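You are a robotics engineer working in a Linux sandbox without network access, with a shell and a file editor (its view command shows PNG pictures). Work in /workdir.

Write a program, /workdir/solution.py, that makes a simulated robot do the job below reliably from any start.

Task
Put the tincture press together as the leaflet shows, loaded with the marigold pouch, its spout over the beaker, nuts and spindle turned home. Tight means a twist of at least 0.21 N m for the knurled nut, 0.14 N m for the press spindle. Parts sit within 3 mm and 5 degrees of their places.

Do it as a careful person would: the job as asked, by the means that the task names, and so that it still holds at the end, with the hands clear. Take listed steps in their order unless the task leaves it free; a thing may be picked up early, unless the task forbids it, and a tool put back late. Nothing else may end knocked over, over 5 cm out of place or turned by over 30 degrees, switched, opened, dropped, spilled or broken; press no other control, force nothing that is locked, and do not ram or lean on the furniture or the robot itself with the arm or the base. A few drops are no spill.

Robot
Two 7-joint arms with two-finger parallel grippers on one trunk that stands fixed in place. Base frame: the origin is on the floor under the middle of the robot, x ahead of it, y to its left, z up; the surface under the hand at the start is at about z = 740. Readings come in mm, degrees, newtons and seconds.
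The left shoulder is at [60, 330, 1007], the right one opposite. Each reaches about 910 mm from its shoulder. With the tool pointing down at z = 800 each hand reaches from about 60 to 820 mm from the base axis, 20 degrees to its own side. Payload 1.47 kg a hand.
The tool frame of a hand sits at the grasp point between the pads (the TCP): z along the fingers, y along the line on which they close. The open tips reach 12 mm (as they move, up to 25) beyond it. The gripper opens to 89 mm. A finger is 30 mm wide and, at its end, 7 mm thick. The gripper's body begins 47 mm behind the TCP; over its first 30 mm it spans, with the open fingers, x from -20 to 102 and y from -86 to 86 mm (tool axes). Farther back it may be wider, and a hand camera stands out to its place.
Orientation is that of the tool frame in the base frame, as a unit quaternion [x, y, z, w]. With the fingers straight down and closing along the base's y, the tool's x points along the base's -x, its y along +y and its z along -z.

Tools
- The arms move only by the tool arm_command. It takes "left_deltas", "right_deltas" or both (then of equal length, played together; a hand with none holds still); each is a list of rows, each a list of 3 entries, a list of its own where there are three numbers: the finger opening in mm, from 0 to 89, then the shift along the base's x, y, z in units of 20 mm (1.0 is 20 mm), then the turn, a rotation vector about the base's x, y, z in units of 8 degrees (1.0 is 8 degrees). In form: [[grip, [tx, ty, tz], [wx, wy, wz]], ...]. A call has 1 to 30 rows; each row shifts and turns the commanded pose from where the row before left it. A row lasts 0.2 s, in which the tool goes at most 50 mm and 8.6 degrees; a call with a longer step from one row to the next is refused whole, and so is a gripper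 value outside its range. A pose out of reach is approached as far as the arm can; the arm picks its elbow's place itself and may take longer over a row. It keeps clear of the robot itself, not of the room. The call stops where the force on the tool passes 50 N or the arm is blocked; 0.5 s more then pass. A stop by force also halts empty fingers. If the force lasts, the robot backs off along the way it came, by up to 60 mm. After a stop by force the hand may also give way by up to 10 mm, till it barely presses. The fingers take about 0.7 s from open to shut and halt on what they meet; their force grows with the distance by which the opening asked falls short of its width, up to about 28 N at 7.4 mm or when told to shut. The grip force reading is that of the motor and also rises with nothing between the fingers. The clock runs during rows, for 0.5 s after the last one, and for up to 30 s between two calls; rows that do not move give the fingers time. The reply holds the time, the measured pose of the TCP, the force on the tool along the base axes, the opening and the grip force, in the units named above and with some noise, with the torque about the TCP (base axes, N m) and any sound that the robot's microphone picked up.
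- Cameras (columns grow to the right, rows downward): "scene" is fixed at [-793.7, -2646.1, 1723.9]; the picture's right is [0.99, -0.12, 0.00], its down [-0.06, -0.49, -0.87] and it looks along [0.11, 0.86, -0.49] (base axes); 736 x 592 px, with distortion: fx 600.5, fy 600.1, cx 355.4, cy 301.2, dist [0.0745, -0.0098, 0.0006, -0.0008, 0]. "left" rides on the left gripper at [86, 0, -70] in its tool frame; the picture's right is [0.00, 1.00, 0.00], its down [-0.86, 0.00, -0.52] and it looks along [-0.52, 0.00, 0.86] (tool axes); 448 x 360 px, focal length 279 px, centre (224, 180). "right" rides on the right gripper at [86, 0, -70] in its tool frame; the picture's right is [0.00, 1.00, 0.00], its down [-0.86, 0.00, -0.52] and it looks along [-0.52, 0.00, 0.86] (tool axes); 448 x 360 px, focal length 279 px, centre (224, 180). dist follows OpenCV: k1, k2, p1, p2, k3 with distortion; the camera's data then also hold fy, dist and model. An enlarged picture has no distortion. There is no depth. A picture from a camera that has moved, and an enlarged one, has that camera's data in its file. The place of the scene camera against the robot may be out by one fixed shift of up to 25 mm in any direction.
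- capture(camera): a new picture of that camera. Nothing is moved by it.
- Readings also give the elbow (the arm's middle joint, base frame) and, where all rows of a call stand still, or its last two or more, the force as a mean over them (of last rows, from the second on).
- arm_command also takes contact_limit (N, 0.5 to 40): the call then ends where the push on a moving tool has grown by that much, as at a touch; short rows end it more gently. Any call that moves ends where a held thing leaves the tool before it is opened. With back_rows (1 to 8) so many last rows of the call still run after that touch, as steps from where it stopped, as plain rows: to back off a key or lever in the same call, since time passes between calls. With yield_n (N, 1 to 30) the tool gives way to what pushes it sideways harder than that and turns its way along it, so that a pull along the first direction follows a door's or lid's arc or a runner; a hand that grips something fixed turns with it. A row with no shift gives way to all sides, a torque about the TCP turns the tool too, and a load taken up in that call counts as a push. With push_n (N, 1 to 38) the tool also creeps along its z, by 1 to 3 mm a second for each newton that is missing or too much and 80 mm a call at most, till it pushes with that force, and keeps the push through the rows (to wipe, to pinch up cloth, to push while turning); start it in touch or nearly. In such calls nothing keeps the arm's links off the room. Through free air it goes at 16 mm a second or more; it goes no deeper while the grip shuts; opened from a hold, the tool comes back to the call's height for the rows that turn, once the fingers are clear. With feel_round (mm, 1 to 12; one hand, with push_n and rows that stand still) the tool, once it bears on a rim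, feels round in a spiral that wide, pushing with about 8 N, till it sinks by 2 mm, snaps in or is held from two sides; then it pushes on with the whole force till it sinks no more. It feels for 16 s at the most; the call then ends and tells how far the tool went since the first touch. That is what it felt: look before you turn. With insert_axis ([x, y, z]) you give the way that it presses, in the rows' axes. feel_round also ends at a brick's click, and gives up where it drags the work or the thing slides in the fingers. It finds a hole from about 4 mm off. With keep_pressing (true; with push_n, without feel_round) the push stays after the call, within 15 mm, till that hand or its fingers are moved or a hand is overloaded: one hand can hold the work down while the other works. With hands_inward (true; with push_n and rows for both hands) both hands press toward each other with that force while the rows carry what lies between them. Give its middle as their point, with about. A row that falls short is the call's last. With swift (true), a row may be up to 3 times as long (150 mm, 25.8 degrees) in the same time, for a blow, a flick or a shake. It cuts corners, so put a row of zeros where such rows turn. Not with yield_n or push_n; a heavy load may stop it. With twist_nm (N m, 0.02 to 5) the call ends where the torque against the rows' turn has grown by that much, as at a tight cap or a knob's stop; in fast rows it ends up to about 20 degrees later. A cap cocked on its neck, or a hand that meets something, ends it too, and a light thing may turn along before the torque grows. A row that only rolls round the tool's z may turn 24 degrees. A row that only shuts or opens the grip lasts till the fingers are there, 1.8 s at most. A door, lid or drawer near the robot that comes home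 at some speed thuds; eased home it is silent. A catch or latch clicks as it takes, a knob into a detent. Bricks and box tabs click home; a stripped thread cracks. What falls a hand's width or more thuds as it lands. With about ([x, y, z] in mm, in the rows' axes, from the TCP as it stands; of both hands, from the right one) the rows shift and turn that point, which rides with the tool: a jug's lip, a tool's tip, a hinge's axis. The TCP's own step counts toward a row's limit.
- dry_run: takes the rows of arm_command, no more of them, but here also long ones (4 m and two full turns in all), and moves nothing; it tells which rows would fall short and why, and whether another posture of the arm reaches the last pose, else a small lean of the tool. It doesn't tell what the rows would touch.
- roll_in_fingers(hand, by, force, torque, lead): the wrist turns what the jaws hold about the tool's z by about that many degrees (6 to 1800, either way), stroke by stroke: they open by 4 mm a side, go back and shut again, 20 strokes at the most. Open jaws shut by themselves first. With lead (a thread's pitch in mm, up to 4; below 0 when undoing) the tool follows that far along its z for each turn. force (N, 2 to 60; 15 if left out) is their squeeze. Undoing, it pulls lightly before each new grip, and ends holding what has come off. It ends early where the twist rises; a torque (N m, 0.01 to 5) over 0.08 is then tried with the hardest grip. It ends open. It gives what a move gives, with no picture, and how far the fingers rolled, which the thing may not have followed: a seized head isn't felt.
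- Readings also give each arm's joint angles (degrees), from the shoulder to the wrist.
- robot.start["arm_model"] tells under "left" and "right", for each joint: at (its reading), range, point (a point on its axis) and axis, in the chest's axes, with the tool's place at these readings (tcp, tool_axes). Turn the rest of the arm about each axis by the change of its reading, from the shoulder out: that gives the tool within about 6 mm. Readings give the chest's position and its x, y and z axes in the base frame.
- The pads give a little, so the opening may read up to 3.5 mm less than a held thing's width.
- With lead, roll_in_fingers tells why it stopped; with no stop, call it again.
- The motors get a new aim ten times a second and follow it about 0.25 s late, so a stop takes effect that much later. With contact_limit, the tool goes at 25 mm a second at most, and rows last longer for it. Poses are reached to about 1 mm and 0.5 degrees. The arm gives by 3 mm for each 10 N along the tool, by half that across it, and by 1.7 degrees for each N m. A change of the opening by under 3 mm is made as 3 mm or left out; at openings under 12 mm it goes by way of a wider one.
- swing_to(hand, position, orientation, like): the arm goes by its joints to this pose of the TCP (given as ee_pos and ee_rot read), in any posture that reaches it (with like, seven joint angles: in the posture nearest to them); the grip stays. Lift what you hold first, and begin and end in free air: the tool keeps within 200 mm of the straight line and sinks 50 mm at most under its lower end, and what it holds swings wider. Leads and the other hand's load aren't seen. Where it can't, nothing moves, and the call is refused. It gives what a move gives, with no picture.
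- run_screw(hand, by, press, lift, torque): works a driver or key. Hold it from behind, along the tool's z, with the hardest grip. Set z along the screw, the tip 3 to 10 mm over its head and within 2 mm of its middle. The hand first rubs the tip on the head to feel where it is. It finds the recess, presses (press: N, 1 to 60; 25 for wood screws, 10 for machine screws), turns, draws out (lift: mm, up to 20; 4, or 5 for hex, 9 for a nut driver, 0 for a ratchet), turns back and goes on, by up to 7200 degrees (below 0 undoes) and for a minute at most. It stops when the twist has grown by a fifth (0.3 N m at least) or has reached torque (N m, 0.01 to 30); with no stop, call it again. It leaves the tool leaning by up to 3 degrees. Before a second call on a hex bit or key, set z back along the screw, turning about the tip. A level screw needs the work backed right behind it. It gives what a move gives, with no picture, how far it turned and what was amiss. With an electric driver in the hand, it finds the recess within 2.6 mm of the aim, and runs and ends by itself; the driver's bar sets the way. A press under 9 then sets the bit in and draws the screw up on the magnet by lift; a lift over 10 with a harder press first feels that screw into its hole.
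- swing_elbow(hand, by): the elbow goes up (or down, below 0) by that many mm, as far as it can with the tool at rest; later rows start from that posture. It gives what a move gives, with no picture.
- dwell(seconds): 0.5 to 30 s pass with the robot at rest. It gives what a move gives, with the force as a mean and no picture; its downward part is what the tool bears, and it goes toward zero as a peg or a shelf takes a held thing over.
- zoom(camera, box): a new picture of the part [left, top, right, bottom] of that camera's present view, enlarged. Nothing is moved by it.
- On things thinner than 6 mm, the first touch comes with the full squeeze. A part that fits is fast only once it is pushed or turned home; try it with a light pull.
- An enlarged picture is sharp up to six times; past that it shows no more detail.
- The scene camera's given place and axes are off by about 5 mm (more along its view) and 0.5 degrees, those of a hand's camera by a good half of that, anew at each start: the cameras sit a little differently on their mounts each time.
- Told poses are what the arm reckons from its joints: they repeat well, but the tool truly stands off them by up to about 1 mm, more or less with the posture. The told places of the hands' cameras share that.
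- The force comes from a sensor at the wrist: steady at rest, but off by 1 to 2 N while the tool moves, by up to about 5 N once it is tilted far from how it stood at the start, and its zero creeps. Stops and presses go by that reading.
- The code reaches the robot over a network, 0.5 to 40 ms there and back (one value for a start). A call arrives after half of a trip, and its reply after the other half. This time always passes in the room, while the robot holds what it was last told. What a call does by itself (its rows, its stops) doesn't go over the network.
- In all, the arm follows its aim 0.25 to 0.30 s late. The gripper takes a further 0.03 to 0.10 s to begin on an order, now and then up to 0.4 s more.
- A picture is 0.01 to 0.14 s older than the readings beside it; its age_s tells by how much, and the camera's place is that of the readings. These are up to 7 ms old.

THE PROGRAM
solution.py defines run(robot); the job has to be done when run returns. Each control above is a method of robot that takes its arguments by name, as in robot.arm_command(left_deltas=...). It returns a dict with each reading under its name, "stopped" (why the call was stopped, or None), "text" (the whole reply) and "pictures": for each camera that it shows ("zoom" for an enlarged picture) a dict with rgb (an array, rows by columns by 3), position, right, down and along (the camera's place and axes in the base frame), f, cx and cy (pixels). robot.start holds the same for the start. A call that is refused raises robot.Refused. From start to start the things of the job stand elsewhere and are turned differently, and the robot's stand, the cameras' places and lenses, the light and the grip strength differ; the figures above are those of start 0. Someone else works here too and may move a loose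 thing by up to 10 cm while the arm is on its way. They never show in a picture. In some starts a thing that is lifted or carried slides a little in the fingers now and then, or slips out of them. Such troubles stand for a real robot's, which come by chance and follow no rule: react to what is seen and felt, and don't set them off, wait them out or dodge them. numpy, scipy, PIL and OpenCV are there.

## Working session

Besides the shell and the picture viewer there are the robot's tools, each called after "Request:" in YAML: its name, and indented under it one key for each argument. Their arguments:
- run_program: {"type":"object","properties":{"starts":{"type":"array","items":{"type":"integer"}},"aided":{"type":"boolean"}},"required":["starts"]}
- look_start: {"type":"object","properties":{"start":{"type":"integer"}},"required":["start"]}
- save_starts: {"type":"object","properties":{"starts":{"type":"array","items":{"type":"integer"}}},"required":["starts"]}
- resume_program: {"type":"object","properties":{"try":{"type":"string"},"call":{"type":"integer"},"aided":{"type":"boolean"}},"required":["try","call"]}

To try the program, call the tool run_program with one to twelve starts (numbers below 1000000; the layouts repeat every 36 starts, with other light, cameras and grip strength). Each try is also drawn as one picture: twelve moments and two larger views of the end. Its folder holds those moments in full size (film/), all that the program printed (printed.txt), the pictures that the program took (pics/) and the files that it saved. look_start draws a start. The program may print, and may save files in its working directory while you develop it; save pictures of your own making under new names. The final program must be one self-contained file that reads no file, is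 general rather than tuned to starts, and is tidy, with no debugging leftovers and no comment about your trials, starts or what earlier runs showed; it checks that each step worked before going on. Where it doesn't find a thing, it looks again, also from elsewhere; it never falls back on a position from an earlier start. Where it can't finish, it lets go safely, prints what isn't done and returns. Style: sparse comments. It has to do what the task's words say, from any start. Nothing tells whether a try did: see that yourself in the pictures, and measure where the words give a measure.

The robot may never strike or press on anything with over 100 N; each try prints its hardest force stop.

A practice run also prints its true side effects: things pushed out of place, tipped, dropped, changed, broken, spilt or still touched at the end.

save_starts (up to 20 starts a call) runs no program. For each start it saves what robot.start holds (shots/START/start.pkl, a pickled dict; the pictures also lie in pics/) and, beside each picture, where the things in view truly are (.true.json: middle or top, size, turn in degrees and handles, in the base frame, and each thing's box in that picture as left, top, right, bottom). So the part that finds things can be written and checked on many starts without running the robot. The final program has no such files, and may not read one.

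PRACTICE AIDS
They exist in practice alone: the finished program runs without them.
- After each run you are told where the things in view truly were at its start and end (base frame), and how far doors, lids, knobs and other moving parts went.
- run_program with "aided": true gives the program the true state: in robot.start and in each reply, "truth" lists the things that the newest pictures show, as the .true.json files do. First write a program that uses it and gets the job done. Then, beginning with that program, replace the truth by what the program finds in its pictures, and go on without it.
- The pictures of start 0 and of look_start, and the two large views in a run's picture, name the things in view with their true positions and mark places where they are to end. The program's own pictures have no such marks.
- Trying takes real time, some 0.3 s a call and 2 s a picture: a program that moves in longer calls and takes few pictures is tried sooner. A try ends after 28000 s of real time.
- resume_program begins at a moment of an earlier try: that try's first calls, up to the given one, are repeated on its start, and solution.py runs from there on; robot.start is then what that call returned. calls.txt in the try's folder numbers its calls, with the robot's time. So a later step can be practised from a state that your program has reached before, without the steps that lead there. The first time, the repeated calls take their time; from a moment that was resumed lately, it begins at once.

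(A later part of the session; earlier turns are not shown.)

```bash
cd /workdir; for d in runs/054_*; do echo "== $d"; cat $d/printed.txt | head -5; grep -E "CENTRE|TROUBLE|TIGHT|FAIL|STOP|SOUND|done|RELAY" $d/log.txt | cut -c1-250; done
```

```text
== runs/054_start108
[166 165s rt161] TROUBLE Lost('something is in the way at the juice pan') [array([ 340. ,  410.4, 1130. ]), array([407.7, 139.8, 783.8])] [([422.0, 111.0, 750.0], 0)]
[389 408s rt423] CENTRE right 18.9 [-40.28  -0.     0.  ] 0.77 [-1.77 -2.09] ERR [ 0.4  0.1 -0.4] yaw 74.0 tilt 0/0.0 true [560. -78. 814.] ERR [ 1.3 -0.   1. ] yaw -0.3 tilt 0/0.0 true [557.3 -80.  798. ] [([559.0, -79.0, 833.0], 0)]
[399 419s rt445] CENTRE right 18.9 [-40.28  -0.     0.  ] 0.8 [0.57 0.38] ERR [ 1.  -0.5 -0.4] yaw 74.0 tilt 0/0.0 true [557. -80. 814.] ERR [ 1.3 -0.1  1. ] yaw -0.4 tilt 0/0.0 true [557.3 -80.  798. ] [([559.0, -79.0, 833.0], 0)]
[649 822s rt1192] STOP stopped in row 22 (right hand): the torque grew by the amount asked; the commanded pose is now the measured on
[665 840s rt1273] STOP stopped in row 3 (right hand): the torque grew by the amount asked; the commanded pose is now the measured one
[687 865s rt1377] TIGHT knurled nut 0.27 1 2.54
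[788 1084s rt1902] STOP stopped in row 21 (right hand): the torque grew by the amount asked; the commanded pose is now the measured on
[794 1091s rt1931] STOP stopped in row 3 (right hand): the torque grew by the amount asked; the commanded pose is now the measured one
[805 1105s rt1994] STOP stopped in row 8 (right hand): the torque grew by the amount asked; the commanded pose is now the measured one
[850 1157s rt2201] STOP stopped in row 7 (right hand): the torque grew by the amount asked; the commanded pose is now the measured one
[892 1206s rt2382] TIGHT knurled nut 0.25 3 -63.2
[974 1386s rt2748] STOP stopped in row 22 (right hand): the torque grew by the amount asked; the commanded pose is now the measured on
[986 1405s rt2786] STOP stopped in row 2 (right hand): the torque grew by the amount asked; the commanded pose is now the measured one
[1002 1423s rt2841] TIGHT press spindle 0.18 1 -20.73
[1043 1474s rt2887] done 353 MB 33.25 s cpu
== runs/054_start109
[293 329s rt371] CENTRE left 17.53 [-49.6   5.    0. ] 0.79 [-3.24 -1.2 ] ERR [-0.6 -1.4  0.7] yaw -118.0 tilt 0/0.0 true [562. -28. 814.] ERR [ 0.9 -0.6  0.8] yaw 0.2 tilt 0/0.0 true [557.3 -30.  798. ] [([559.0, -30.0, 833.0], 0)]
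[303 341s rt392] CENTRE left 17.53 [-49.6   5.    0. ] 0.8 [0.1 0.7] ERR [-0.9 -0.   0.7] yaw -118.0 tilt 0/0.0 true [559. -31. 814.] ERR [ 0.9 -0.3  0.8] yaw 0.3 tilt 0/0.0 true [557.3 -30.  798. ] [([559.0, -30.0, 833.0], 0)]
[319 356s rt404] STOP stopped in row 1 (left hand): the force on the tool passed its limit at 50 N (the readings are from after the 
[551 748s rt1148] STOP stopped in row 11 (left hand): the torque grew by the amount asked; the commanded pose is now the measured one
[573 773s rt1254] TIGHT knurled nut 0.28 0 -17.3
[680 1008s rt1808] STOP stopped in row 7 (right hand): the torque grew by the amount asked; the commanded pose is now the measured one
[723 1065s rt2012] STOP stopped in row 2 (right hand): the torque grew by the amount asked; the commanded pose is now the measured one
[761 1111s rt2194] TIGHT knurled nut 0.28 0 -41.23
[846 1294s rt2554] STOP stopped in row 26 (right hand): the torque grew by the amount asked; the commanded pose is now the measured on
[860 1313s rt2607] TIGHT press spindle 0.18 0 -75.9
[901 1363s rt2655] done 352 MB 29.21 s cpu
== runs/054_start65
[293 328s rt366] CENTRE left 15.61 [-50.09   5.     0.  ] 0.8 [-0.7   0.99] ERR [ 1.  -0.5  0.3] yaw -177.0 tilt 0/0.0 true [608. 119. 814.] ERR [ 1.  -0.5  0.6] yaw -0.2 tilt 0/0.0 true [607.3 120.  798. ] [([609.0, 120.0, 833.0], 0)]
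[538 725s rt1147] STOP stopped in row 9 (left hand): the torque grew by the amount asked; the commanded pose is now the measured one
[578 772s rt1332] STOP stopped in row 4 (left hand): the torque grew by the amount asked; the commanded pose is now the measured one
[601 798s rt1448] TIGHT knurled nut 0.26 1 -39.9
[709 1037s rt1987] STOP stopped in row 12 (left hand): the torque grew by the amount asked; the commanded pose is now the measured one
[715 1047s rt2031] STOP stopped in row 12 (left hand): the torque grew by the amount asked; the commanded pose is now the measured one
[720 1058s rt2050] STOP stopped in row 3 (left hand): the torque grew by the amount asked; the commanded pose is now the measured one
[752 1096s rt2218] TIGHT knurled nut 0.29 0 -29.97
[839 1284s rt2592] STOP stopped in row 10 (left hand): the torque grew by the amount asked; the commanded pose is now the measured one
[856 1303s rt2655] TIGHT press spindle 0.19 0 -14.95
[899 1360s rt2707] done 353 MB 29.06 s cpu
== runs/054_start66
[292 326s rt365] CENTRE left 21.49 [-29.64   5.     0.  ] 0.78 [-2.85 -2.23] ERR [ 0.2  0.7 -0.6] yaw -158.0 tilt 0/0.0 true [661.  72. 814.] ERR [ 1.1  0.4 -0.3] yaw 0.2 tilt 0/0.0 true [657.3  70.  798. ] [([660.0, 71.0, 833.0], 0)]
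[302 338s rt386] CENTRE left 21.49 [-29.64   5.     0.  ] 0.78 [-0.57 -0.3 ] ERR [ 0.1  0.7 -0.6] yaw -158.0 tilt 0/0.0 true [659.  70. 814.] ERR [ 1.2  0.4 -0.3] yaw 0.2 tilt 0/0.0 true [657.3  70.  798. ] [([659.0, 71.0, 833.0], 0)]
[549 749s rt1171] STOP stopped in row 25 (left hand): the torque grew by the amount asked; the commanded pose is now the measured one
[614 825s rt1490] TIGHT knurled nut 0.27 1 -24.52
[742 1104s rt2117] STOP stopped in row 17 (right hand): the torque grew by the amount asked; the commanded pose is now the measured on
[749 1114s rt2157] STOP stopped in row 8 (right hand): the torque grew by the amount asked; the commanded pose is now the measured one
[758 1126s rt2212] STOP stopped in row 6 (right hand): the torque grew by the amount asked; the commanded pose is now the measured one
[781 1153s rt2326] TIGHT knurled nut 0.26 1 -39.68
[866 1337s rt2719] STOP stopped in row 9 (left hand): the torque grew by the amount asked; the commanded pose is now the measured one
[879 1352s rt2769] TIGHT press spindle 0.18 0 -14.86
[910 1392s rt2797] STOP stopped in row 5 (left hand): the held thing left the tool; the commanded pose is now the measured one
[910 1392s rt2797] TROUBLE Lost('the handwheel slipped from the fingers') [array([ 518.6, -211.7,  922.4]), array([ 340. , -410.3, 1130. ])] [([521.0, -215.0, 750.0], 0)]
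[1012 1472s rt2874] done 351 MB 31.02 s cpu
== runs/054_start67
[301 348s rt386] CENTRE right 19.7 [ 0.09 20.    0.  ] 0.8 [ 1.31 -0.33] ERR [-0.2 -0.2 -0.2] yaw 157.0 tilt 0/0.0 true [707. -79. 814.] ERR [ 0.8 -0.6  0.1] yaw 0.2 tilt 0/0.0 true [707.3 -79.  798. ] [([708.0, -80.0, 833.0], 0)]
[311 359s rt409] CENTRE right 19.7 [ 0.09 20.    0.  ] 0.81 [ 1.  -0.2] ERR [ 0.4 -0.  -0.2] yaw 157.0 tilt 0/0.0 true [707. -79. 814.] ERR [ 1.1 -0.2  0.1] yaw 0.3 tilt 0/0.0 true [707.3 -79.  798. ] [([708.0, -80.0, 833.0], 0)]
[605 808s rt1266] STOP stopped in row 7 (right hand): the torque grew by the amount asked; the commanded pose is now the measured one
[645 852s rt1469] TIGHT knurled nut 0.29 0 -9.11
[762 1091s rt2042] STOP stopped in row 4 (right hand): the torque grew by the amount asked; the commanded pose is now the measured one
[789 1122s rt2178] STOP stopped in row 9 (right hand): the torque grew by the amount asked; the commanded pose is now the measured one
[817 1153s rt2315] TIGHT knurled nut 0.27 1 -32.44
[917 1340s rt2696] STOP stopped in row 30 (right hand): the torque grew by the amount asked; the commanded pose is now the measured on
[928 1352s rt2732] TIGHT press spindle 0.18 0 -0.19
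[969 1404s rt2782] done 355 MB 28.15 s cpu
== runs/054_start68
[292 328s rt357] STOP stopped in row 8 (left hand): the held thing left the tool; the commanded pose is now the measured one
[292 328s rt357] SOUND heard: thud
[292 328s rt357] TROUBLE Lost('the marigold pouch slipped from the fingers') [array([ 687.6,  192.2, 1020.2]), array([ 340. , -410. , 1130.4])] [([730.0, 209.0, 761.0], 0)]
[396 416s rt445] CENTRE left 17.07 [-49.6   5.    0. ] 0.8 [-3.27 -0.43] ERR [0.9 0.4 0.3] yaw -155.0 tilt 0/0.0 true [611. 120. 814.] ERR [2.4 0.  0.5] yaw 0.4 tilt 0/0.0 true [606.3 120.  798. ] [([609.0, 119.0, 833.0], 0)]
[406 427s rt465] CENTRE left 17.07 [-49.6   5.    0. ] 0.81 [-1.78  0.8 ] ERR [ 1.3 -0.2  0.3] yaw -154.0 tilt 0/0.0 true [609. 119. 814.] ERR [ 2.2 -0.4  0.5] yaw 0.5 tilt 0/0.0 true [606.3 120.  798. ] [([609.0, 119.0, 833.0], 0)]
[416 439s rt484] CENTRE left 17.07 [-49.6   5.    0. ] 0.79 [-0.83  0.39] ERR [0.3 0.1 0.3] yaw -154.0 tilt 0/0.0 true [609. 119. 814.] ERR [ 2.2 -0.5  0.5] yaw 0.5 tilt 0/0.0 true [606.3 120.  798. ] [([609.0, 119.0, 833.0], 0)]
[437 465s rt504] STOP stopped in row 10 (left hand): the held thing left the tool; the commanded pose is now the measured one
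[437 465s rt504] TROUBLE Lost('the pressing plate slipped from the fingers') [array([537.4, 427.2, 820. ]), array([ 339.9, -410. , 1129.8])] [([537.0, 428.0, 752.0], 0)]
[752 920s rt1306] STOP stopped in row 14 (left hand): the torque grew by the amount asked; the commanded pose is now the measured one
[765 937s rt1377] STOP stopped in row 6 (left hand): the torque grew by the amount asked; the commanded pose is now the measured one
[776 949s rt1427] TIGHT knurled nut 0.28 1 -15.95
[884 1189s rt1998] STOP stopped in row 14 (left hand): the torque grew by the amount asked; the commanded pose is now the measured one
[891 1197s rt2037] STOP stopped in row 3 (left hand): the torque grew by the amount asked; the commanded pose is now the measured one
[911 1225s rt2136] STOP stopped in row 2 (left hand): the torque grew by the amount asked; the commanded pose is now the measured one
[936 1253s rt2250] TIGHT knurled nut 0.29 0 -25.73
[1022 1432s rt2594] STOP stopped in row 12 (left hand): the torque grew by the amount asked; the commanded pose is now the measured one
[1035 1446s rt2639] TIGHT press spindle 0.18 0 -14.27
[1057 1472s rt2655] TROUBLE Lost('the handwheel is not where it was') [array([ 418.6, -217.9,  777.7]), array([ 339.8, -409.5, 1129.9])] [([510.0, -255.0, 750.0], 0)]
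[1160 1552s rt2724] done 358 MB 43.17 s cpu
== runs/054_start70
[163 157s rt164] TROUBLE Lost('the juice pan is not where it was') [array([623.3, 410.8, 771.1]), array([ 340.2, -409.5, 1130.6])] [([597.0, 497.0, 750.0], 0)]
[382 396s rt417] CENTRE left 21.2 [-0.35 15.    0.  ] 0.8 [-0.57  1.76] ERR [ 0.  -0.7  0.3] yaw -11.0 tilt 0/0.0 true [708. 119. 814.] ERR [ 1.2 -0.9  0.5] yaw -0.4 tilt 0/0.0 true [706.3 121.  798. ] [([708.0, 121.0, 833.0], 0)]
[392 408s rt438] CENTRE left 21.2 [-0.35 15.    0.  ] 0.8 [0.45 0.5 ] ERR [ 0.2 -0.3  0.3] yaw -12.0 tilt 0/0.0 true [707. 120. 814.] ERR [ 1.4 -0.8  0.5] yaw -0.4 tilt 0/0.0 true [706.3 121.  798. ] [([708.0, 121.0, 833.0], 0)]
[636 810s rt1175] STOP stopped in row 22 (left hand): the torque grew by the amount asked; the commanded pose is now the measured one
[648 828s rt1222] STOP stopped in row 2 (left hand): the torque grew by the amount asked; the commanded pose is now the measured one
[693 881s rt1427] STOP stopped in row 5 (left hand): the torque grew by the amount asked; the commanded pose is now the measured one
[714 907s rt1531] TIGHT knurled nut 0.27 1 -44.28
[843 1177s rt2163] STOP stopped in row 30 (left hand): the torque grew by the amount asked; the commanded pose is now the measured one
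[849 1187s rt2211] STOP stopped in row 9 (left hand): the torque grew by the amount asked; the commanded pose is now the measured one
[870 1211s rt2314] TIGHT knurled nut 0.29 0 -25.33
[971 1418s rt2707] STOP stopped in row 12 (left hand): the torque grew by the amount asked; the commanded pose is now the measured one
[990 1440s rt2775] TIGHT press spindle 0.18 0 -14.14
[1035 1502s rt2826] done 358 MB 32.43 s cpu
== runs/054_start71
[295 333s rt352] CENTRE right 16.91 [49.76  5.    0.  ] 0.79 [-0.87 -0.16] ERR [-0.  -0.2 -0.9] yaw 115.0 tilt 0/0.0 true [659. -80. 814.] ERR [ 0.8 -0.3  0.6] yaw -0.0 tilt 0/0.0 true [657.3 -80.  798. ] [([659.0, -81.0, 833.0], 0)]
[566 760s rt1143] STOP stopped in row 25 (right hand): the torque grew by the amount asked; the commanded pose is now the measured on
[574 771s rt1191] STOP stopped in row 8 (right hand): the torque grew by the amount asked; the commanded pose is now the measured one
[608 809s rt1366] TIGHT knurled nut 0.28 0 -31.51
[709 1031s rt1892] STOP stopped in row 25 (right hand): the torque grew by the amount asked; the commanded pose is now the measured on
[716 1041s rt1936] STOP stopped in row 9 (right hand): the torque grew by the amount asked; the commanded pose is now the measured one
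[748 1081s rt2098] STOP stopped in row 4 (right hand): the torque grew by the amount asked; the commanded pose is now the measured one
[770 1106s rt2203] TIGHT knurled nut 0.27 1 -40.42
[854 1280s rt2554] STOP stopped in row 10 (right hand): the torque grew by the amount asked; the commanded pose is now the measured on
[870 1298s rt2613] TIGHT press spindle 0.19 0 -13.44
[914 1354s rt2675] done 351 MB 28.1 s cpu
== runs/054_start74
[140 139s rt154] PLAN juice pan RELAY 80.3 left 4.9 [35.9 -0.   0. ] [-40.  -0.   0.] [577.35 280.65 740.  ] [590.35 140.   740.  ] 0.0 0.0
[346 410s rt439] CENTRE right 21.02 [ 9.52 20.    0.  ] 0.81 [ 0.95 -3.18] ERR [0.2 0.3 0. ] yaw 151.0 tilt 0/0.0 true [707. -27. 814.] ERR [1.9 0.1 0.3] yaw -0.4 tilt 0/0.0 true [706.3 -30.  798. ] [([708.0, -28.0, 833.0], 0)]
[356 421s rt460] CENTRE right 21.02 [ 9.52 20.    0.  ] 0.82 [ 0.4  -0.49] ERR [ 0.3 -0.4  0. ] yaw 152.0 tilt 0/0.0 true [707. -29. 814.] ERR [1.4 0.1 0.3] yaw -0.3 tilt 0/0.0 true [706.3 -30.  798. ] [([708.0, -28.0, 833.0], 0)]
[459 562s rt625] PLAN crossbar RELAY 97.02 right 23.7 [-2.27 20.    0.  ] [70. 20.  0.] [ 835.75 -251.47  740.  ] [580. 180. 740.] 0.0 0.0
[564 692s rt792] STOP stopped in row 9 (left hand): the torque grew by the amount asked; the commanded pose is now the measured one
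[574 709s rt837] STOP stopped in row 9 (left hand): the torque grew by the amount asked; the commanded pose is now the measured one
[584 725s rt881] STOP stopped in row 9 (left hand): the torque grew by the amount asked; the commanded pose is now the measured one
[594 742s rt932] STOP stopped in row 9 (left hand): the torque grew by the amount asked; the commanded pose is now the measured one
[604 759s rt984] STOP stopped in row 9 (left hand): the torque grew by the amount asked; the commanded pose is now the measured one
[614 775s rt1034] STOP stopped in row 9 (left hand): the torque grew by the amount asked; the commanded pose is now the measured one
[624 792s rt1084] STOP stopped in row 9 (left hand): the torque grew by the amount asked; the commanded pose is now the measured one
[634 808s rt1135] STOP stopped in row 9 (left hand): the torque grew by the amount asked; the commanded pose is now the measured one
[644 825s rt1186] STOP stopped in row 9 (left hand): the torque grew by the amount asked; the commanded pose is now the measured one
[654 841s rt1235] STOP stopped in row 9 (left hand): the torque grew by the amount asked; the commanded pose is now the measured one
[664 858s rt1286] STOP stopped in row 9 (left hand): the torque grew by the amount asked; the commanded pose is now the measured one
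[674 874s rt1335] STOP stopped in row 9 (left hand): the torque grew by the amount asked; the commanded pose is now the measured one
[684 891s rt1386] STOP stopped in row 9 (left hand): the torque grew by the amount asked; the commanded pose is now the measured one
[694 907s rt1441] STOP stopped in row 9 (left hand): the torque grew by the amount asked; the commanded pose is now the measured one
[704 924s rt1495] STOP stopped in row 9 (left hand): the torque grew by the amount asked; the commanded pose is now the measured one
[714 940s rt1546] STOP stopped in row 9 (left hand): the torque grew by the amount asked; the commanded pose is now the measured one
[726 973s rt1652] STOP stopped in row 21 (left hand): the torque grew by the amount asked; the commanded pose is now the measured one
[738 1010s rt1775] STOP stopped in row 11 (left hand): the torque grew by the amount asked; the commanded pose is now the measured one
[744 1020s rt1814] STOP stopped in row 16 (left hand): the torque grew by the amount asked; the commanded pose is now the measured one
[802 1089s rt2088] STOP stopped in row 11 (left hand): the torque grew by the amount asked; the commanded pose is now the measured one
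[815 1105s rt2148] TIGHT knurled nut 0.27 1 -100.98
[941 1364s rt2706] STOP stopped in row 20 (right hand): the torque grew by the amount asked; the commanded pose is now the measured on
[951 1378s rt2764] STOP stopped in row 10 (right hand): the torque grew by the amount asked; the commanded pose is now the measured on
[959 1387s rt2798] TIGHT knurled nut 0.27 1 -28.84
[1070 1584s rt3164] STOP stopped in row 4 (right hand): the torque grew by the amount asked; the commanded pose is now the measured one
[1087 1603s rt3224] TIGHT press spindle 0.18 0 -15.71
[1130 1659s rt3278] done 353 MB 31.63 s cpu
```

```bash
cd /workdir && ls && wc -l src/* && grep -n "" runs/054_start109/calls.txt | sed -n 300,330p
```

```text
__pycache__
dev
pics
runs
shots
solution.py
src
start0
  110 src/a_head.py
  135 src/b_shape.py
  192 src/c_parts.py
  416 src/d_see.py
  176 src/e_arm.py
  160 src/f_plan.py
  156 src/g_bench.py
  540 src/h_job.py
   14 src/i_run.py
 1899 total
300:300 338.0 s dry_run
301:301 340.0 s arm_command
302:302 340.8 s arm_command
303:303 340.8 s zoom
304:304 341.0 s dry_run
305:305 342.5 s arm_command
306:306 343.7 s arm_command
307:307 343.7 s capture
308:308 343.7 s zoom
309:309 343.8 s dry_run
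310:310 345.8 s arm_command
311:311 345.8 s zoom
312:312 345.9 s dry_run
313:313 349.5 s arm_command
314:314 350.4 s arm_command
315:315 350.4 s zoom
316:316 351.9 s arm_command
317:317 355.0 s arm_command
318:318 355.0 s zoom
319:319 356.3 s arm_command
320:320 358.9 s arm_command
321:321 358.9 s zoom
322:322 359.1 s dry_run
323:323 362.2 s arm_command
324:324 362.2 s capture
325:325 362.3 s zoom
326:326 362.4 s dry_run
327:327 364.2 s arm_command
328:328 368.5 s arm_command
329:329 368.5 s zoom
330:330 370.0 s arm_command
```

```bash
cd /workdir && ls runs/054_start109 && grep -v "torque grew" runs/054_start109/log.txt | head -120
```

```text
calls.txt
film
film.png
k001_103_survey.pkl
k002_103_survey.pkl
k003_103_survey.pkl
k004_103_survey.pkl
k005_103_survey.pkl
k006_103_survey.pkl
k007_103_survey.pkl
k008_103_survey.pkl
k009_110_frame.pkl
k010_113_seat.pkl
k011_113_seat.pkl
k012_119_hover.pkl
k013_122_low.pkl
k014_125_load.pkl
k015_128_frame.pkl
k016_129_load.pkl
k017_134_load.pkl
k018_140_left.pkl
k019_154_frame.pkl
k020_158_seat.pkl
k021_158_seat.pkl
k022_158_seat.pkl
k023_158_seat.pkl
k024_158_seat.pkl
k025_158_seat.pkl
k026_162_hover.pkl
k027_165_low.pkl
k028_168_load.pkl
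k029_171_frame.pkl
k030_172_load.pkl
k031_179_load.pkl
k032_182_load.pkl
k033_187_left.pkl
k034_194_frame.pkl
k035_197_seat.pkl
k036_197_seat.pkl
k037_201_hover.pkl
k038_204_low.pkl
k039_207_load.pkl
k040_210_frame.pkl
k041_211_load.pkl
k042_216_load.pkl
k043_222_left.pkl
k044_227_frame.pkl
k045_230_seat.pkl
k046_230_seat.pkl
k047_234_hover.pkl
k048_237_low.pkl
k049_240_load.pkl
k050_243_frame.pkl
k051_244_load.pkl
k052_248_load.pkl
k053_254_left.pkl
k054_259_frame.pkl
k055_262_seat.pkl
k056_262_seat.pkl
k057_266_hover.pkl
k058_269_low.pkl
k059_272_load.pkl
k060_275_frame.pkl
k061_276_load.pkl
k062_280_load.pkl
k063_289_left.pkl
k064_293_centre.pkl
k065_303_centre.pkl
k066_308_frame.pkl
k067_311_seat.pkl
k068_311_seat.pkl
k069_315_hover.pkl
k070_318_low.pkl
k071_321_load.pkl
k072_324_frame.pkl
k073_325_load.pkl
k074_329_load.pkl
k075_335_left.pkl
k076_342_frame.pkl
k077_345_seat.pkl
k078_345_seat.pkl
k079_351_hover.pkl
k080_354_low.pkl
k081_357_load.pkl
k082_360_frame.pkl
k083_361_load.pkl
k084_371_left.pkl
k085_376_frame.pkl
k086_379_seat.pkl
k087_379_seat.pkl
k088_383_hover.pkl
k089_386_low.pkl
k090_389_load.pkl
k091_392_frame.pkl
k092_393_load.pkl
k093_402_left.pkl
k094_414_frame.pkl
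k095_418_seat.pkl
k096_418_seat.pkl
k097_418_seat.pkl
k098_418_seat.pkl
k099_418_seat.pkl
k100_418_seat.pkl
k101_423_hover.pkl
k102_426_low.pkl
k103_429_load.pkl
k104_432_frame.pkl
k105_433_load.pkl
k106_440_load.pkl
k107_443_load.pkl
k108_447_left.pkl
k109_454_frame.pkl
k110_457_seat.pkl
k111_457_seat.pkl
k112_461_hover.pkl
k113_464_low.pkl
k114_467_load.pkl
k115_470_frame.pkl
k116_471_load.pkl
k117_487_screw.pkl
k118_581_frame.pkl
k119_584_seat.pkl
k120_584_seat.pkl
k121_590_hover.pkl
k122_593_low.pkl
k123_596_load.pkl
k124_599_frame.pkl
k125_600_load.pkl
k126_615_screw.pkl
k127_767_frame.pkl
k128_770_seat.pkl
k129_770_seat.pkl
k130_774_hover.pkl
k131_777_low.pkl
k132_780_load.pkl
k133_783_frame.pkl
k134_784_load.pkl
k135_788_load.pkl
k136_802_screw.pkl
k137_867_head.pkl
k138_867_head.pkl
k139_872_frame.pkl
k140_875_seat.pkl
k141_875_seat.pkl
k142_879_hover.pkl
k143_882_low.pkl
k144_885_load.pkl
k145_888_frame.pkl
k146_889_load.pkl
k147_897_left.pkl
log.txt
pics
printed.txt
solution.py
state_0_103.pkl
state_10_574.pkl
state_10s_605.pkl
state_11_762.pkl
state_11s_791.pkl
state_12_861.pkl
state_13_897.pkl
state_1_140.pkl
state_2_187.pkl
state_3_222.pkl
state_4_254.pkl
state_5_303.pkl
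state_6_335.pkl
state_7_371.pkl
state_8_402.pkl
state_9_447.pkl
state_9s_476.pkl
[80 46s rt43] spotted press base 0.7 [558.79 -30.33 740.  ] -0.16 0.0
[90 56s rt50] calibrated right 0.87 [-0.53 -0.46  0.2  -0.06  0.15 -0.03] [558.44 -30.77 741.28] 0.1
[103 74s rt64] calibrated left 0.91 [-2.23 -1.57  0.27 -0.16 -0.08 -0.23] [557.46 -29.78 740.31] -0.01
[103 74s rt95] spotted crossbar 0.82 [ 652.21 -463.68  740.  ] 6.49 0.0
[103 74s rt95] spotted press basket 0.82 [713.92 318.88 740.  ] 0.0 0.0
[103 74s rt95] spotted drain plate 0.81 [574.09 251.8  740.  ] 0.0 0.0
[103 74s rt95] spotted knurled nut 0.8 [ 633.52 -274.82  740.  ] 0.0 0.0
[103 74s rt95] spotted knurled nut 0.79 [403.49 -21.84 740.  ] 0.0 0.0
[103 74s rt95] spotted juice pan 0.79 [428.16 212.42 740.  ] -98.48 0.0
[103 74s rt95] spotted pressing plate 0.78 [624.01 135.11 740.  ] 0.0 0.0
[103 74s rt95] spotted handwheel 0.71 [ 468.57 -269.39  740.  ] 68.05 0.0
[103 74s rt95] spotted spacer tube 0.7 [ 588.12 -261.88  748.  ] 0.0 0.0
[103 74s rt95] spotted spacer tube 0.7 [ 588.39 -206.91  748.  ] 0.0 0.0
[103 74s rt95] spotted marigold pouch 0.68 [530.14 371.66 740.  ] 0.0 0.0
[103 74s rt95] spotted press spindle 0.65 [ 587.49 -331.86  744.  ] 0.0 0.0
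[103 74s rt95] spotted beaker 0.63 [ 347.6  -124.42  740.  ] 0.0 0.0
[103 74s rt95] SURVEY missing [] odd {}
[103 74s rt97] PLAN beaker direct 6.36 left 41.3 [-60.  -0.   0.] [-0.01 -0.    0.  ] [ 347.6  -124.42  740.  ] [477.16 -29.77 754.31] 0.0 0.0
[110 92s rt109] frame 0.69 [ 0.04 -0.17  0.    0.    0.   -0.07]
[113 95s rt111] seat 0.75 [-0.04 -0.19 -0.09  0.    0.   -0.  ] [477.16 -30.03 754.22] 0.0 ERR [31.5 -0.1  0.2] yaw 90.0 tilt 0/0.0 true [526. -30. 740.]
[119 105s rt118] hover beaker 0.73 [-0.43  2.27  0.  ] ERR [-0.8 -0.1  0. ] yaw -150.0 tilt 0/0.0 true [ 348. -122.  740.]
[122 109s rt121] low 0.67 [-0.11  0.14  0.  ] ERR [-0.9 -0.   0. ] yaw -150.0 tilt 0/0.0 true [ 348. -122.  740.]
[123 110s rt122] grip 42.0 19.1 [-0.25  0.17  0.24] grasp [ 0.1   0.   -0.59] y 0.26
[125 113s rt125] load beaker 0.58 0.58 0.58 [-0.06  0.03  0.05 -0.05  0.31  0.  ] ERR [-0.4 -0.5  0.4] yaw -150.0 tilt 0/0.2 true [ 348. -122.  786.]
[128 116s rt130] frame 0.62 [-0.48  0.08  0.    0.    0.   -0.08]
[129 116s rt130] load beaker 0.61 0.61 0.61 [ 0.14 -0.04  0.08 -0.09 -0.13  0.  ] ERR [-0.5 -0.1  1. ] yaw -91.0 tilt 0/0.3 true [428. -30. 971.]
[134 128s rt144] load beaker 0.68 0.68 0.68 [-0.1   0.01 -0.02 -0.    0.12 -0.  ] ERR [-0.2 -0.3  1.2] yaw -90.0 tilt 0/0.1 true [477. -30. 782.]
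[136 131s rt147]   entry (0, 0) [ 0.25 -0.26 -0.53  0.09  0.07  0.08] ERR [-0.6 -0.3  0.7] yaw -90.0 tilt 0/0.1 true [478. -30. 762.]
[137 134s rt150]   down 0.67 True [ 0.14 -0.34  0.73] [ 0.55 -0.05]
[140 136s rt153] LEFT beaker 0.82 [ 0.27  0.17  0.    0.    0.   -0.  ] ERR [-0.6 -0.9  0.2] yaw -90.0 tilt 0/0.0 true [478. -29. 754.]
[140 136s rt153] PLAN juice pan direct 10.83 right 4.9 [-8.48 -0.    0.  ] [89.92 -0.    0.  ] [428.16 212.42 740.  ] [557.5  -29.95 798.31] 0.0 0.0
[154 148s rt162] frame 0.73 [ 1.03 -0.9   0.    0.    0.    0.1 ]
[158 151s rt164] seat 0.78 [-0.17  0.48  0.51  0.    0.    0.1 ] [558.36 -30.37 798.82] 144.0 
[162 157s rt168] hover juice pan 0.76 [ 0.84 -0.29  0.  ] ERR [-0.4 -1.7  0. ] yaw 0.8 tilt 0/0.0 true [429.4 213.8 740. ]
[165 161s rt171] low 0.66 [-0.23  0.61  0.  ] ERR [-0.6 -1.1  0. ] yaw 0.8 tilt 0/0.0 true [429.4 213.8 740. ]
[166 162s rt173] grip 4.4 27.0 [ 0.31  0.59 -0.02] grasp [ 0.2   0.   -0.59] y 0.08
[168 165s rt177] load juice pan 0.61 0.61 0.7 [-0.39  0.12  0.09  0.07 -0.28 -0.09] ERR [ 0.7 -0.9  1.4] yaw 0.5 tilt 0/0.2 true [428.4 212.8 785. ]
[171 170s rt185] frame 0.7 [0.06 0.16 0.   0.   0.   0.14]
[172 170s rt185] load juice pan 0.66 0.66 0.66 [-0.2   0.13 -0.07 -0.03 -0.19 -0.28] ERR [ 1.1 -0.3  1.2] yaw -0.2 tilt 0/0.4 true [557.3 -80.  976. ]
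[176 175s rt191]   entry (0, 0) [ 0.31 -0.14  0.64 -0.1  -0.2   0.15] ERR [ 1.4 -0.5  0.9] yaw 0.3 tilt 0/0.2 true [557.3 -30.  957. ]
[177 178s rt194]   down 150.68 True [-1.26 -0.37 -0.13] [-0.07 -0.  ]
[178 179s rt196]   stall 149.68 [-0.74 -0.31  0.35] [-0.03  0.04 -0.04]
[179 179s rt197] load juice pan 0.72 0.72 0.72 [ 0.18 -0.16  0.08  0.04  0.04  0.16] ERR [ 1.2 -0.5  1.6] yaw 0.3 tilt 0/0.3 true [557.3 -30.  947. ]
[180 181s rt200]   down 138.16 False [-0.46 -0.37 -0.03] [0.26 0.13]
[181 182s rt201]   stall 138.26 [-0.35 -0.28 -0.18] [ 0.    0.02 -0.02]
[182 182s rt202] load juice pan 0.68 0.68 0.68 [ 0.03 -0.08  0.05 -0.06  0.02  0.02] ERR [ 1.4 -0.3  1.1] yaw 0.5 tilt 0/0.3 true [557.3 -30.  936. ]
[184 191s rt219]   down -0.08 True [0.34 0.13 0.67] [ 0.51 -0.05]
[187 193s rt221] LEFT juice pan 0.8 [0.58 0.11 0.   0.   0.   0.36] ERR [ 1.6 -0.3  0.8] yaw 0.5 tilt 0/0.0 true [557.3 -30.  798. ]
[187 193s rt221] PLAN drain plate direct 26.94 left 51.3 [-40.  -0.   0.] [-49.51  -0.     0.  ] [574.09 251.8  740.  ] [558.94 -30.26 802.82] 0.0 0.0
[194 202s rt228] frame 0.46 [-0.77  0.8   0.    0.    0.   -0.05]
[197 205s rt231] seat 0.77 [ 0.17 -0.87  0.23  0.    0.   -0.  ] [558.35 -30.33 803.05] 0.0 ERR [ 1.1 -0.3  1.1] yaw 0.2 tilt 0/0.0 true [557.3 -30.  798. ]
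[201 210s rt234] hover drain plate 0.91 [ 0.49 -0.38  0.  ] ERR [-0.4 -0.6  0. ] yaw 139.0 tilt 0/0.0 true [575. 252. 740.]
[204 215s rt238] low 0.89 [-0.29  0.05  0.  ] ERR [-0.7 -0.5  0. ] yaw 139.0 tilt 0/0.0 true [575. 252. 740.]
[205 216s rt239] grip 52.0 18.4 [-0.41  0.29  0.43] grasp [ 0.84  0.   -0.79] y -0.08
[207 218s rt243] load drain plate 0.86 0.86 0.86 [-0.24 -0.01  0.31  0.07  0.3  -0.  ] ERR [-0.1 -0.   0.5] yaw 139.0 tilt 0/0.3 true [575. 251. 786.]
[210 222s rt248] frame 0.46 [-0.36  0.74  0.    0.    0.   -0.11]
[211 222s rt248] load drain plate 0.84 0.84 0.84 [ 0.09 -0.01  0.11  0.05 -0.01  0.  ] ERR [-0.1 -0.6  1.2] yaw 130.0 tilt 0/0.1 true [526.   8. 970.]
[216 231s rt260] load drain plate 0.83 0.83 0.83 [ 0.07  0.    0.06  0.05 -0.05 -0.  ] ERR [-0.4 -1.   1.5] yaw 130.0 tilt 0/0.3 true [559. -29. 835.]
[218 234s rt264]   entry (0, 0) [-0.09 -0.04  0.24  0.11 -0.17 -0.13] ERR [-0.7 -0.3  1.3] yaw 130.0 tilt 0/0.2 true [559. -30. 815.]
[219 238s rt269]   down 0.14 True [ 0.01 -0.43  0.51] [ 0.53 -0.42]
[222 240s rt272] LEFT drain plate 0.9 [ 0.54  0.17  0.    0.    0.   -0.  ] ERR [-0.2 -0.6  1.1] yaw 130.0 tilt 0/0.0 true [559. -30. 802.]
[222 240s rt272] PLAN press basket direct 8.32 left 57.5 [-10.   5.   0.] [-49.56   5.     0.  ] [713.92 318.88 740.  ] [558.83 -30.63 803.05] 0.0 0.0
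[227 244s rt276] frame 0.5 [-0.26 -0.05  0.    0.    0.   -0.08]
[230 246s rt278] seat 0.91 [-0.18  0.22 -0.38  0.    0.   -0.  ] [558.62 -30.4  802.67] 0.0 ERR [-0.4 -0.4  0.7] yaw 130.0 tilt 0/0.0 true [559. -30. 802.]
[234 251s rt282] hover press basket 0.8 [ 0.86 -0.12  0.  ] ERR [ 0.8 -0.2  0. ] yaw 5.0 tilt 0/0.0 true [714. 319. 740.]
[237 256s rt286] low 0.78 [-0.5   0.17  0.  ] ERR [ 0.3 -0.1  0. ] yaw 5.0 tilt 0/0.0 true [714. 319. 740.]
[238 257s rt287] grip 58.0 18.5 [-0.62 -0.28  0.39] grasp [ 0.3   0.   -0.94] y 0.01
[240 260s rt291] load press basket 0.84 0.84 0.84 [-0.33 -0.03 -0.04  0.13 -0.11  0.  ] ERR [-0.  -0.6  1. ] yaw 5.0 tilt 0/0.1 true [715. 319. 785.]
[243 264s rt297] frame 0.47 [ 0.06 -0.98  0.    0.    0.   -0.01]
[244 264s rt298] load press basket 0.77 0.77 0.77 [-0.03 -0.03  0.02 -0.03 -0.08 -0.  ] ERR [-0.4 -0.5  0.2] yaw -34.0 tilt 0/0.2 true [527.   8. 971.]
[248 272s rt309] load press basket 0.74 0.74 0.74 [ 0.16  0.04  0.06  0.05 -0.28 -0.  ] ERR [-0.2 -1.5  0.7] yaw -34.0 tilt 0/0.3 true [559. -29. 839.]
[250 275s rt312]   entry (0, 0) [ 0.32 -0.09  0.12 -0.08 -0.14 -0.21] ERR [-0.2 -0.7  0.8] yaw -34.0 tilt 0/0.2 true [559. -30. 819.]
[251 280s rt318]   down -0.08 True [-0.19  0.03  1.3 ] [ 0.64 -0.5 ]
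[254 282s rt321] LEFT press basket 0.69 [ 0.38  0.02  0.    0.    0.   -0.  ] ERR [-0.1 -0.7  0.7] yaw -34.0 tilt 0/0.0 true [559. -30. 802.]
[254 282s rt321] PLAN marigold pouch direct 15.82 left 46.5 [-60.   5.   0.] [-49.64   5.     0.  ] [530.14 371.66 740.  ] [558.88 -30.68 836.67] 0.0 0.0
[259 285s rt324] frame 0.51 [-0.25 -0.08  0.    0.    0.    0.04]
[262 287s rt325] seat 0.78 [-0.1   0.52  0.    0.    0.    0.  ] [558.96 -30.35 836.67] 0.0 ERR [-0.  -0.3  0.7] yaw -34.0 tilt 0/0.0 true [559. -30. 802.]
[266 293s rt329] hover marigold pouch 0.63 [ 1.3  -0.22  0.  ] ERR [ 0.4 -0.6  0. ] yaw -127.0 tilt 0/0.0 true [531. 372. 740.]
[269 298s rt332] low 0.63 [-0.51  0.45  0.  ] ERR [-0.1 -0.1  0. ] yaw -127.0 tilt 0/0.0 true [531. 372. 740.]
[270 299s rt333] grip 46.8 27.2 [-0.33 -0.16  0.07] grasp [-0.41  0.    0.24] y 0.15
[272 302s rt336] load marigold pouch 0.63 0.63 0.46 [-0.12 -0.12  0.03 -0.01 -0.05 -0.  ] ERR [ 0.5 -0.1 -0.1] yaw -127.0 tilt 0/0.1 true [531. 372. 785.]
[275 306s rt341] frame 0.5 [0.26 0.11 0.   0.   0.   0.01]
[276 306s rt341] load marigold pouch 0.63 0.63 0.38 [ 0.01 -0.09  0.01 -0.06  0.    0.  ] ERR [-1.3  0.1 -0. ] yaw -117.0 tilt 0/0.1 true [528.   8. 971.]
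[280 312s rt348] load marigold pouch 0.68 0.68 0.6 [-0.03  0.    0.01  0.02 -0.08  0.  ] ERR [-1.  -0.4  0.7] yaw -117.0 tilt 0/0.2 true [560. -30. 889.]
[282 315s rt350]   entry (0, 0) [ 0.03 -0.33  0.31  0.02 -0.16 -0.35] ERR [-1.3 -0.6  1. ] yaw -117.0 tilt 0/0.2 true [560. -30. 869.]
[283 320s rt357]   down 0.41 True [-0.27 -0.21  1.05] [-0.13 -0.24]
[289 326s rt368] LEFT marigold pouch 0.78 [0.14 2.65 0.   0.   0.   0.  ] ERR [-0.9 -0.7  0.7] yaw -118.0 tilt 0/0.0 true [562. -28. 814.]
[293 329s rt371] CENTRE left 17.53 [-49.6   5.    0. ] 0.79 [-3.24 -1.2 ] ERR [-0.6 -1.4  0.7] yaw -118.0 tilt 0/0.0 true [562. -28. 814.] ERR [ 0.9 -0.6  0.8] yaw 0.2 tilt 0/0.0 true [557.3 -30.  798. ] [([559.0, -30.0, 833.0], 0)]
[303 341s rt392] CENTRE left 17.53 [-49.6   5.    0. ] 0.8 [0.1 0.7] ERR [-0.9 -0.   0.7] yaw -118.0 tilt 0/0.0 true [559. -31. 814.] ERR [ 0.9 -0.3  0.8] yaw 0.3 tilt 0/0.0 true [557.3 -30.  798. ] [([559.0, -30.0, 833.0], 0)]
[303 341s rt392] PLAN pressing plate direct 17.49 left 23.7 [-60.   5.   0.] [-49.6   5.    0. ] [624.01 135.11 740.  ] [558.63 -30.76 856.67] 0.0 0.0
[308 344s rt395] frame 0.52 [ 0.34 -0.15  0.    0.    0.    0.06]
[311 346s rt396] seat 0.81 [-0.21  0.45 -0.01  0.    0.   -0.  ] [559.18 -30.45 856.66] 0.0 ERR [ 0.2 -0.5  0.7] yaw -34.0 tilt 0/0.0 true [559. -30. 802.]
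[315 350s rt400] hover pressing plate 0.81 [ 0.76 -0.42  0.  ] ERR [-0.2 -0.3  0. ] yaw 141.0 tilt 0/0.0 true [625. 135. 740.]
[318 355s rt403] low 0.77 [-0.33  0.4   0.  ] ERR [-0.6  0.1  0. ] yaw 141.0 tilt 0/0.0 true [625. 135. 740.]
[319 356s rt404] STOP stopped in row 1 (left hand): the force on the tool passed its limit at 50 N (the readings are from after the 
[319 356s rt404] grip 22.4 16.1 [-0.59 -0.13  1.08] grasp [-0.52  0.    0.2 ] y 0.58
[321 359s rt408] load pressing plate 0.79 0.79 0.79 [ 0.55 -0.01 -0.02 -0.01 -0.16  0.  ] ERR [-0.4 -0.   0.8] yaw 141.0 tilt 0/0.1 true [626. 134. 785.]
[324 362s rt414] frame 0.47 [ 0.09  0.36  0.    0.    0.   -0.11]
[325 362s rt414] load pressing plate 0.73 0.73 0.74 [-0.01 -0.01 -0.04 -0.02 -0.1  -0.  ] ERR [-1.  -0.4  0.8] yaw 152.0 tilt 0/0.3 true [528.   8. 970.]
[329 368s rt423] load pressing plate 0.71 0.71 0.66 [-0.03  0.01 -0.06 -0.03 -0.11 -0.  ] ERR [-0.5 -0.4  1.1] yaw 152.0 tilt 0/0.4 true [560. -30. 888.]
[331 371s rt427]   entry (0, 0) [ 0.5   0.04  0.39 -0.02 -0.4   0.05] ERR [-0.5 -0.8  1.1] yaw 152.0 tilt 0/0.4 true [560. -30. 869.]
[332 375s rt434]   down 0.29 True [ 0.21 -0.17  1.17] [ 0.25 -0.36]
[335 378s rt437] LEFT pressing plate 0.74 [ 0.62 -0.08  0.    0.    0.    0.  ] ERR [-0.5 -1.   0.7] yaw 152.0 tilt 0/0.0 true [560. -30. 856.]
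[335 378s rt437] PLAN spacer tube direct 14.69 right 17.6 [90. 15.  0.] [40. 15.  0.] [ 588.12 -261.88  748.  ] [557.59  41.67 803.31] 0.0 0.0
[342 386s rt443] frame 0.55 [0.64 0.19 0.   0.   0.   0.1 ]
[345 388s rt445] seat 0.61 [ 0.02 -0.32 -0.03  0.    0.    0.  ] [558.13  41.54 803.28] 0.0 
[351 397s rt450] hover spacer tube 0.7 [0.17 1.2  0.  ] ERR [ 0.3 -0.7  0. ] yaw -90.0 tilt 0/0.0 true [ 588. -260.  748.]
[354 402s rt453] low 0.72 [-0.14  0.07  0.  ] ERR [ 0.1 -0.6  0. ] yaw -90.0 tilt 0/0.0 true [ 588. -260.  748.]
[355 403s rt454] grip 18.0 28.4 [ 0.76  0.31 -0.02] grasp [-0.08  0.   -0.18] y -0.1
[357 406s rt458] load spacer tube 0.67 0.67 0.67 [ 0.1  -0.02  0.14 -0.08 -0.02 -0.  ] ERR [ 0.4 -1.1  0.2] yaw -90.0 tilt 0/0.1 true [ 588. -259.  803.]
[360 409s rt463] frame 0.62 [-0.29 -0.34  0.    0.    0.    0.43]
[361 409s rt463] load spacer tube 0.56 0.56 0.56 [ 0.01  0.02  0.12 -0.01 -0.01 -0.  ] ERR [ 0.5 -0.1  0.9] yaw -140.0 tilt 0/0.2 true [519.  10. 976.]
[366 415s rt469]   entry (0, 0) [-0.34 -0.08 -0.65  0.12 -0.16  0.16] ERR [-0.1 -0.7  1. ] yaw -140.0 tilt 0/0.2 true [558.  42. 955.]
[368 425s rt483]   down 5.25 True [ 0.34  0.61 -0.15] [-0.71  0.32]
[371 428s rt487] LEFT spacer tube 0.64 [-0.58  0.41  0.    0.    0.    0.  ] ERR [ 0.4 -0.5  0.3] yaw -140.0 tilt 0/0.0 true [557.  42. 803.]
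[371 428s rt487] PLAN spacer tube direct 14.04 right 17.6 [70. 15.  0.] [80.1 15.   0. ] [ 588.39 -206.91  748.  ] [ 558.35 -102.13  803.31] 0.0 0.0
[376 431s rt489] frame 0.58 [-0.36 -0.32  0.    0.    0.   -0.04]
[379 433s rt491] seat 0.69 [ 0.27  0.06  0.01  0.    0.   -0.  ] [ 558.21 -102.4   803.32] 0.0 
[383 437s rt493] hover spacer tube 0.76 [-0.02  1.61  0.  ] ERR [ 0.4 -0.3  0. ] yaw -90.0 tilt 0/0.0 true [ 588. -205.  748.]
[386 441s rt496] low 0.78 [-0.23 -0.13  0.  ] ERR [ 0.1 -0.4  0. ] yaw -90.0 tilt 0/0.0 true [ 588. -205.  748.]
```

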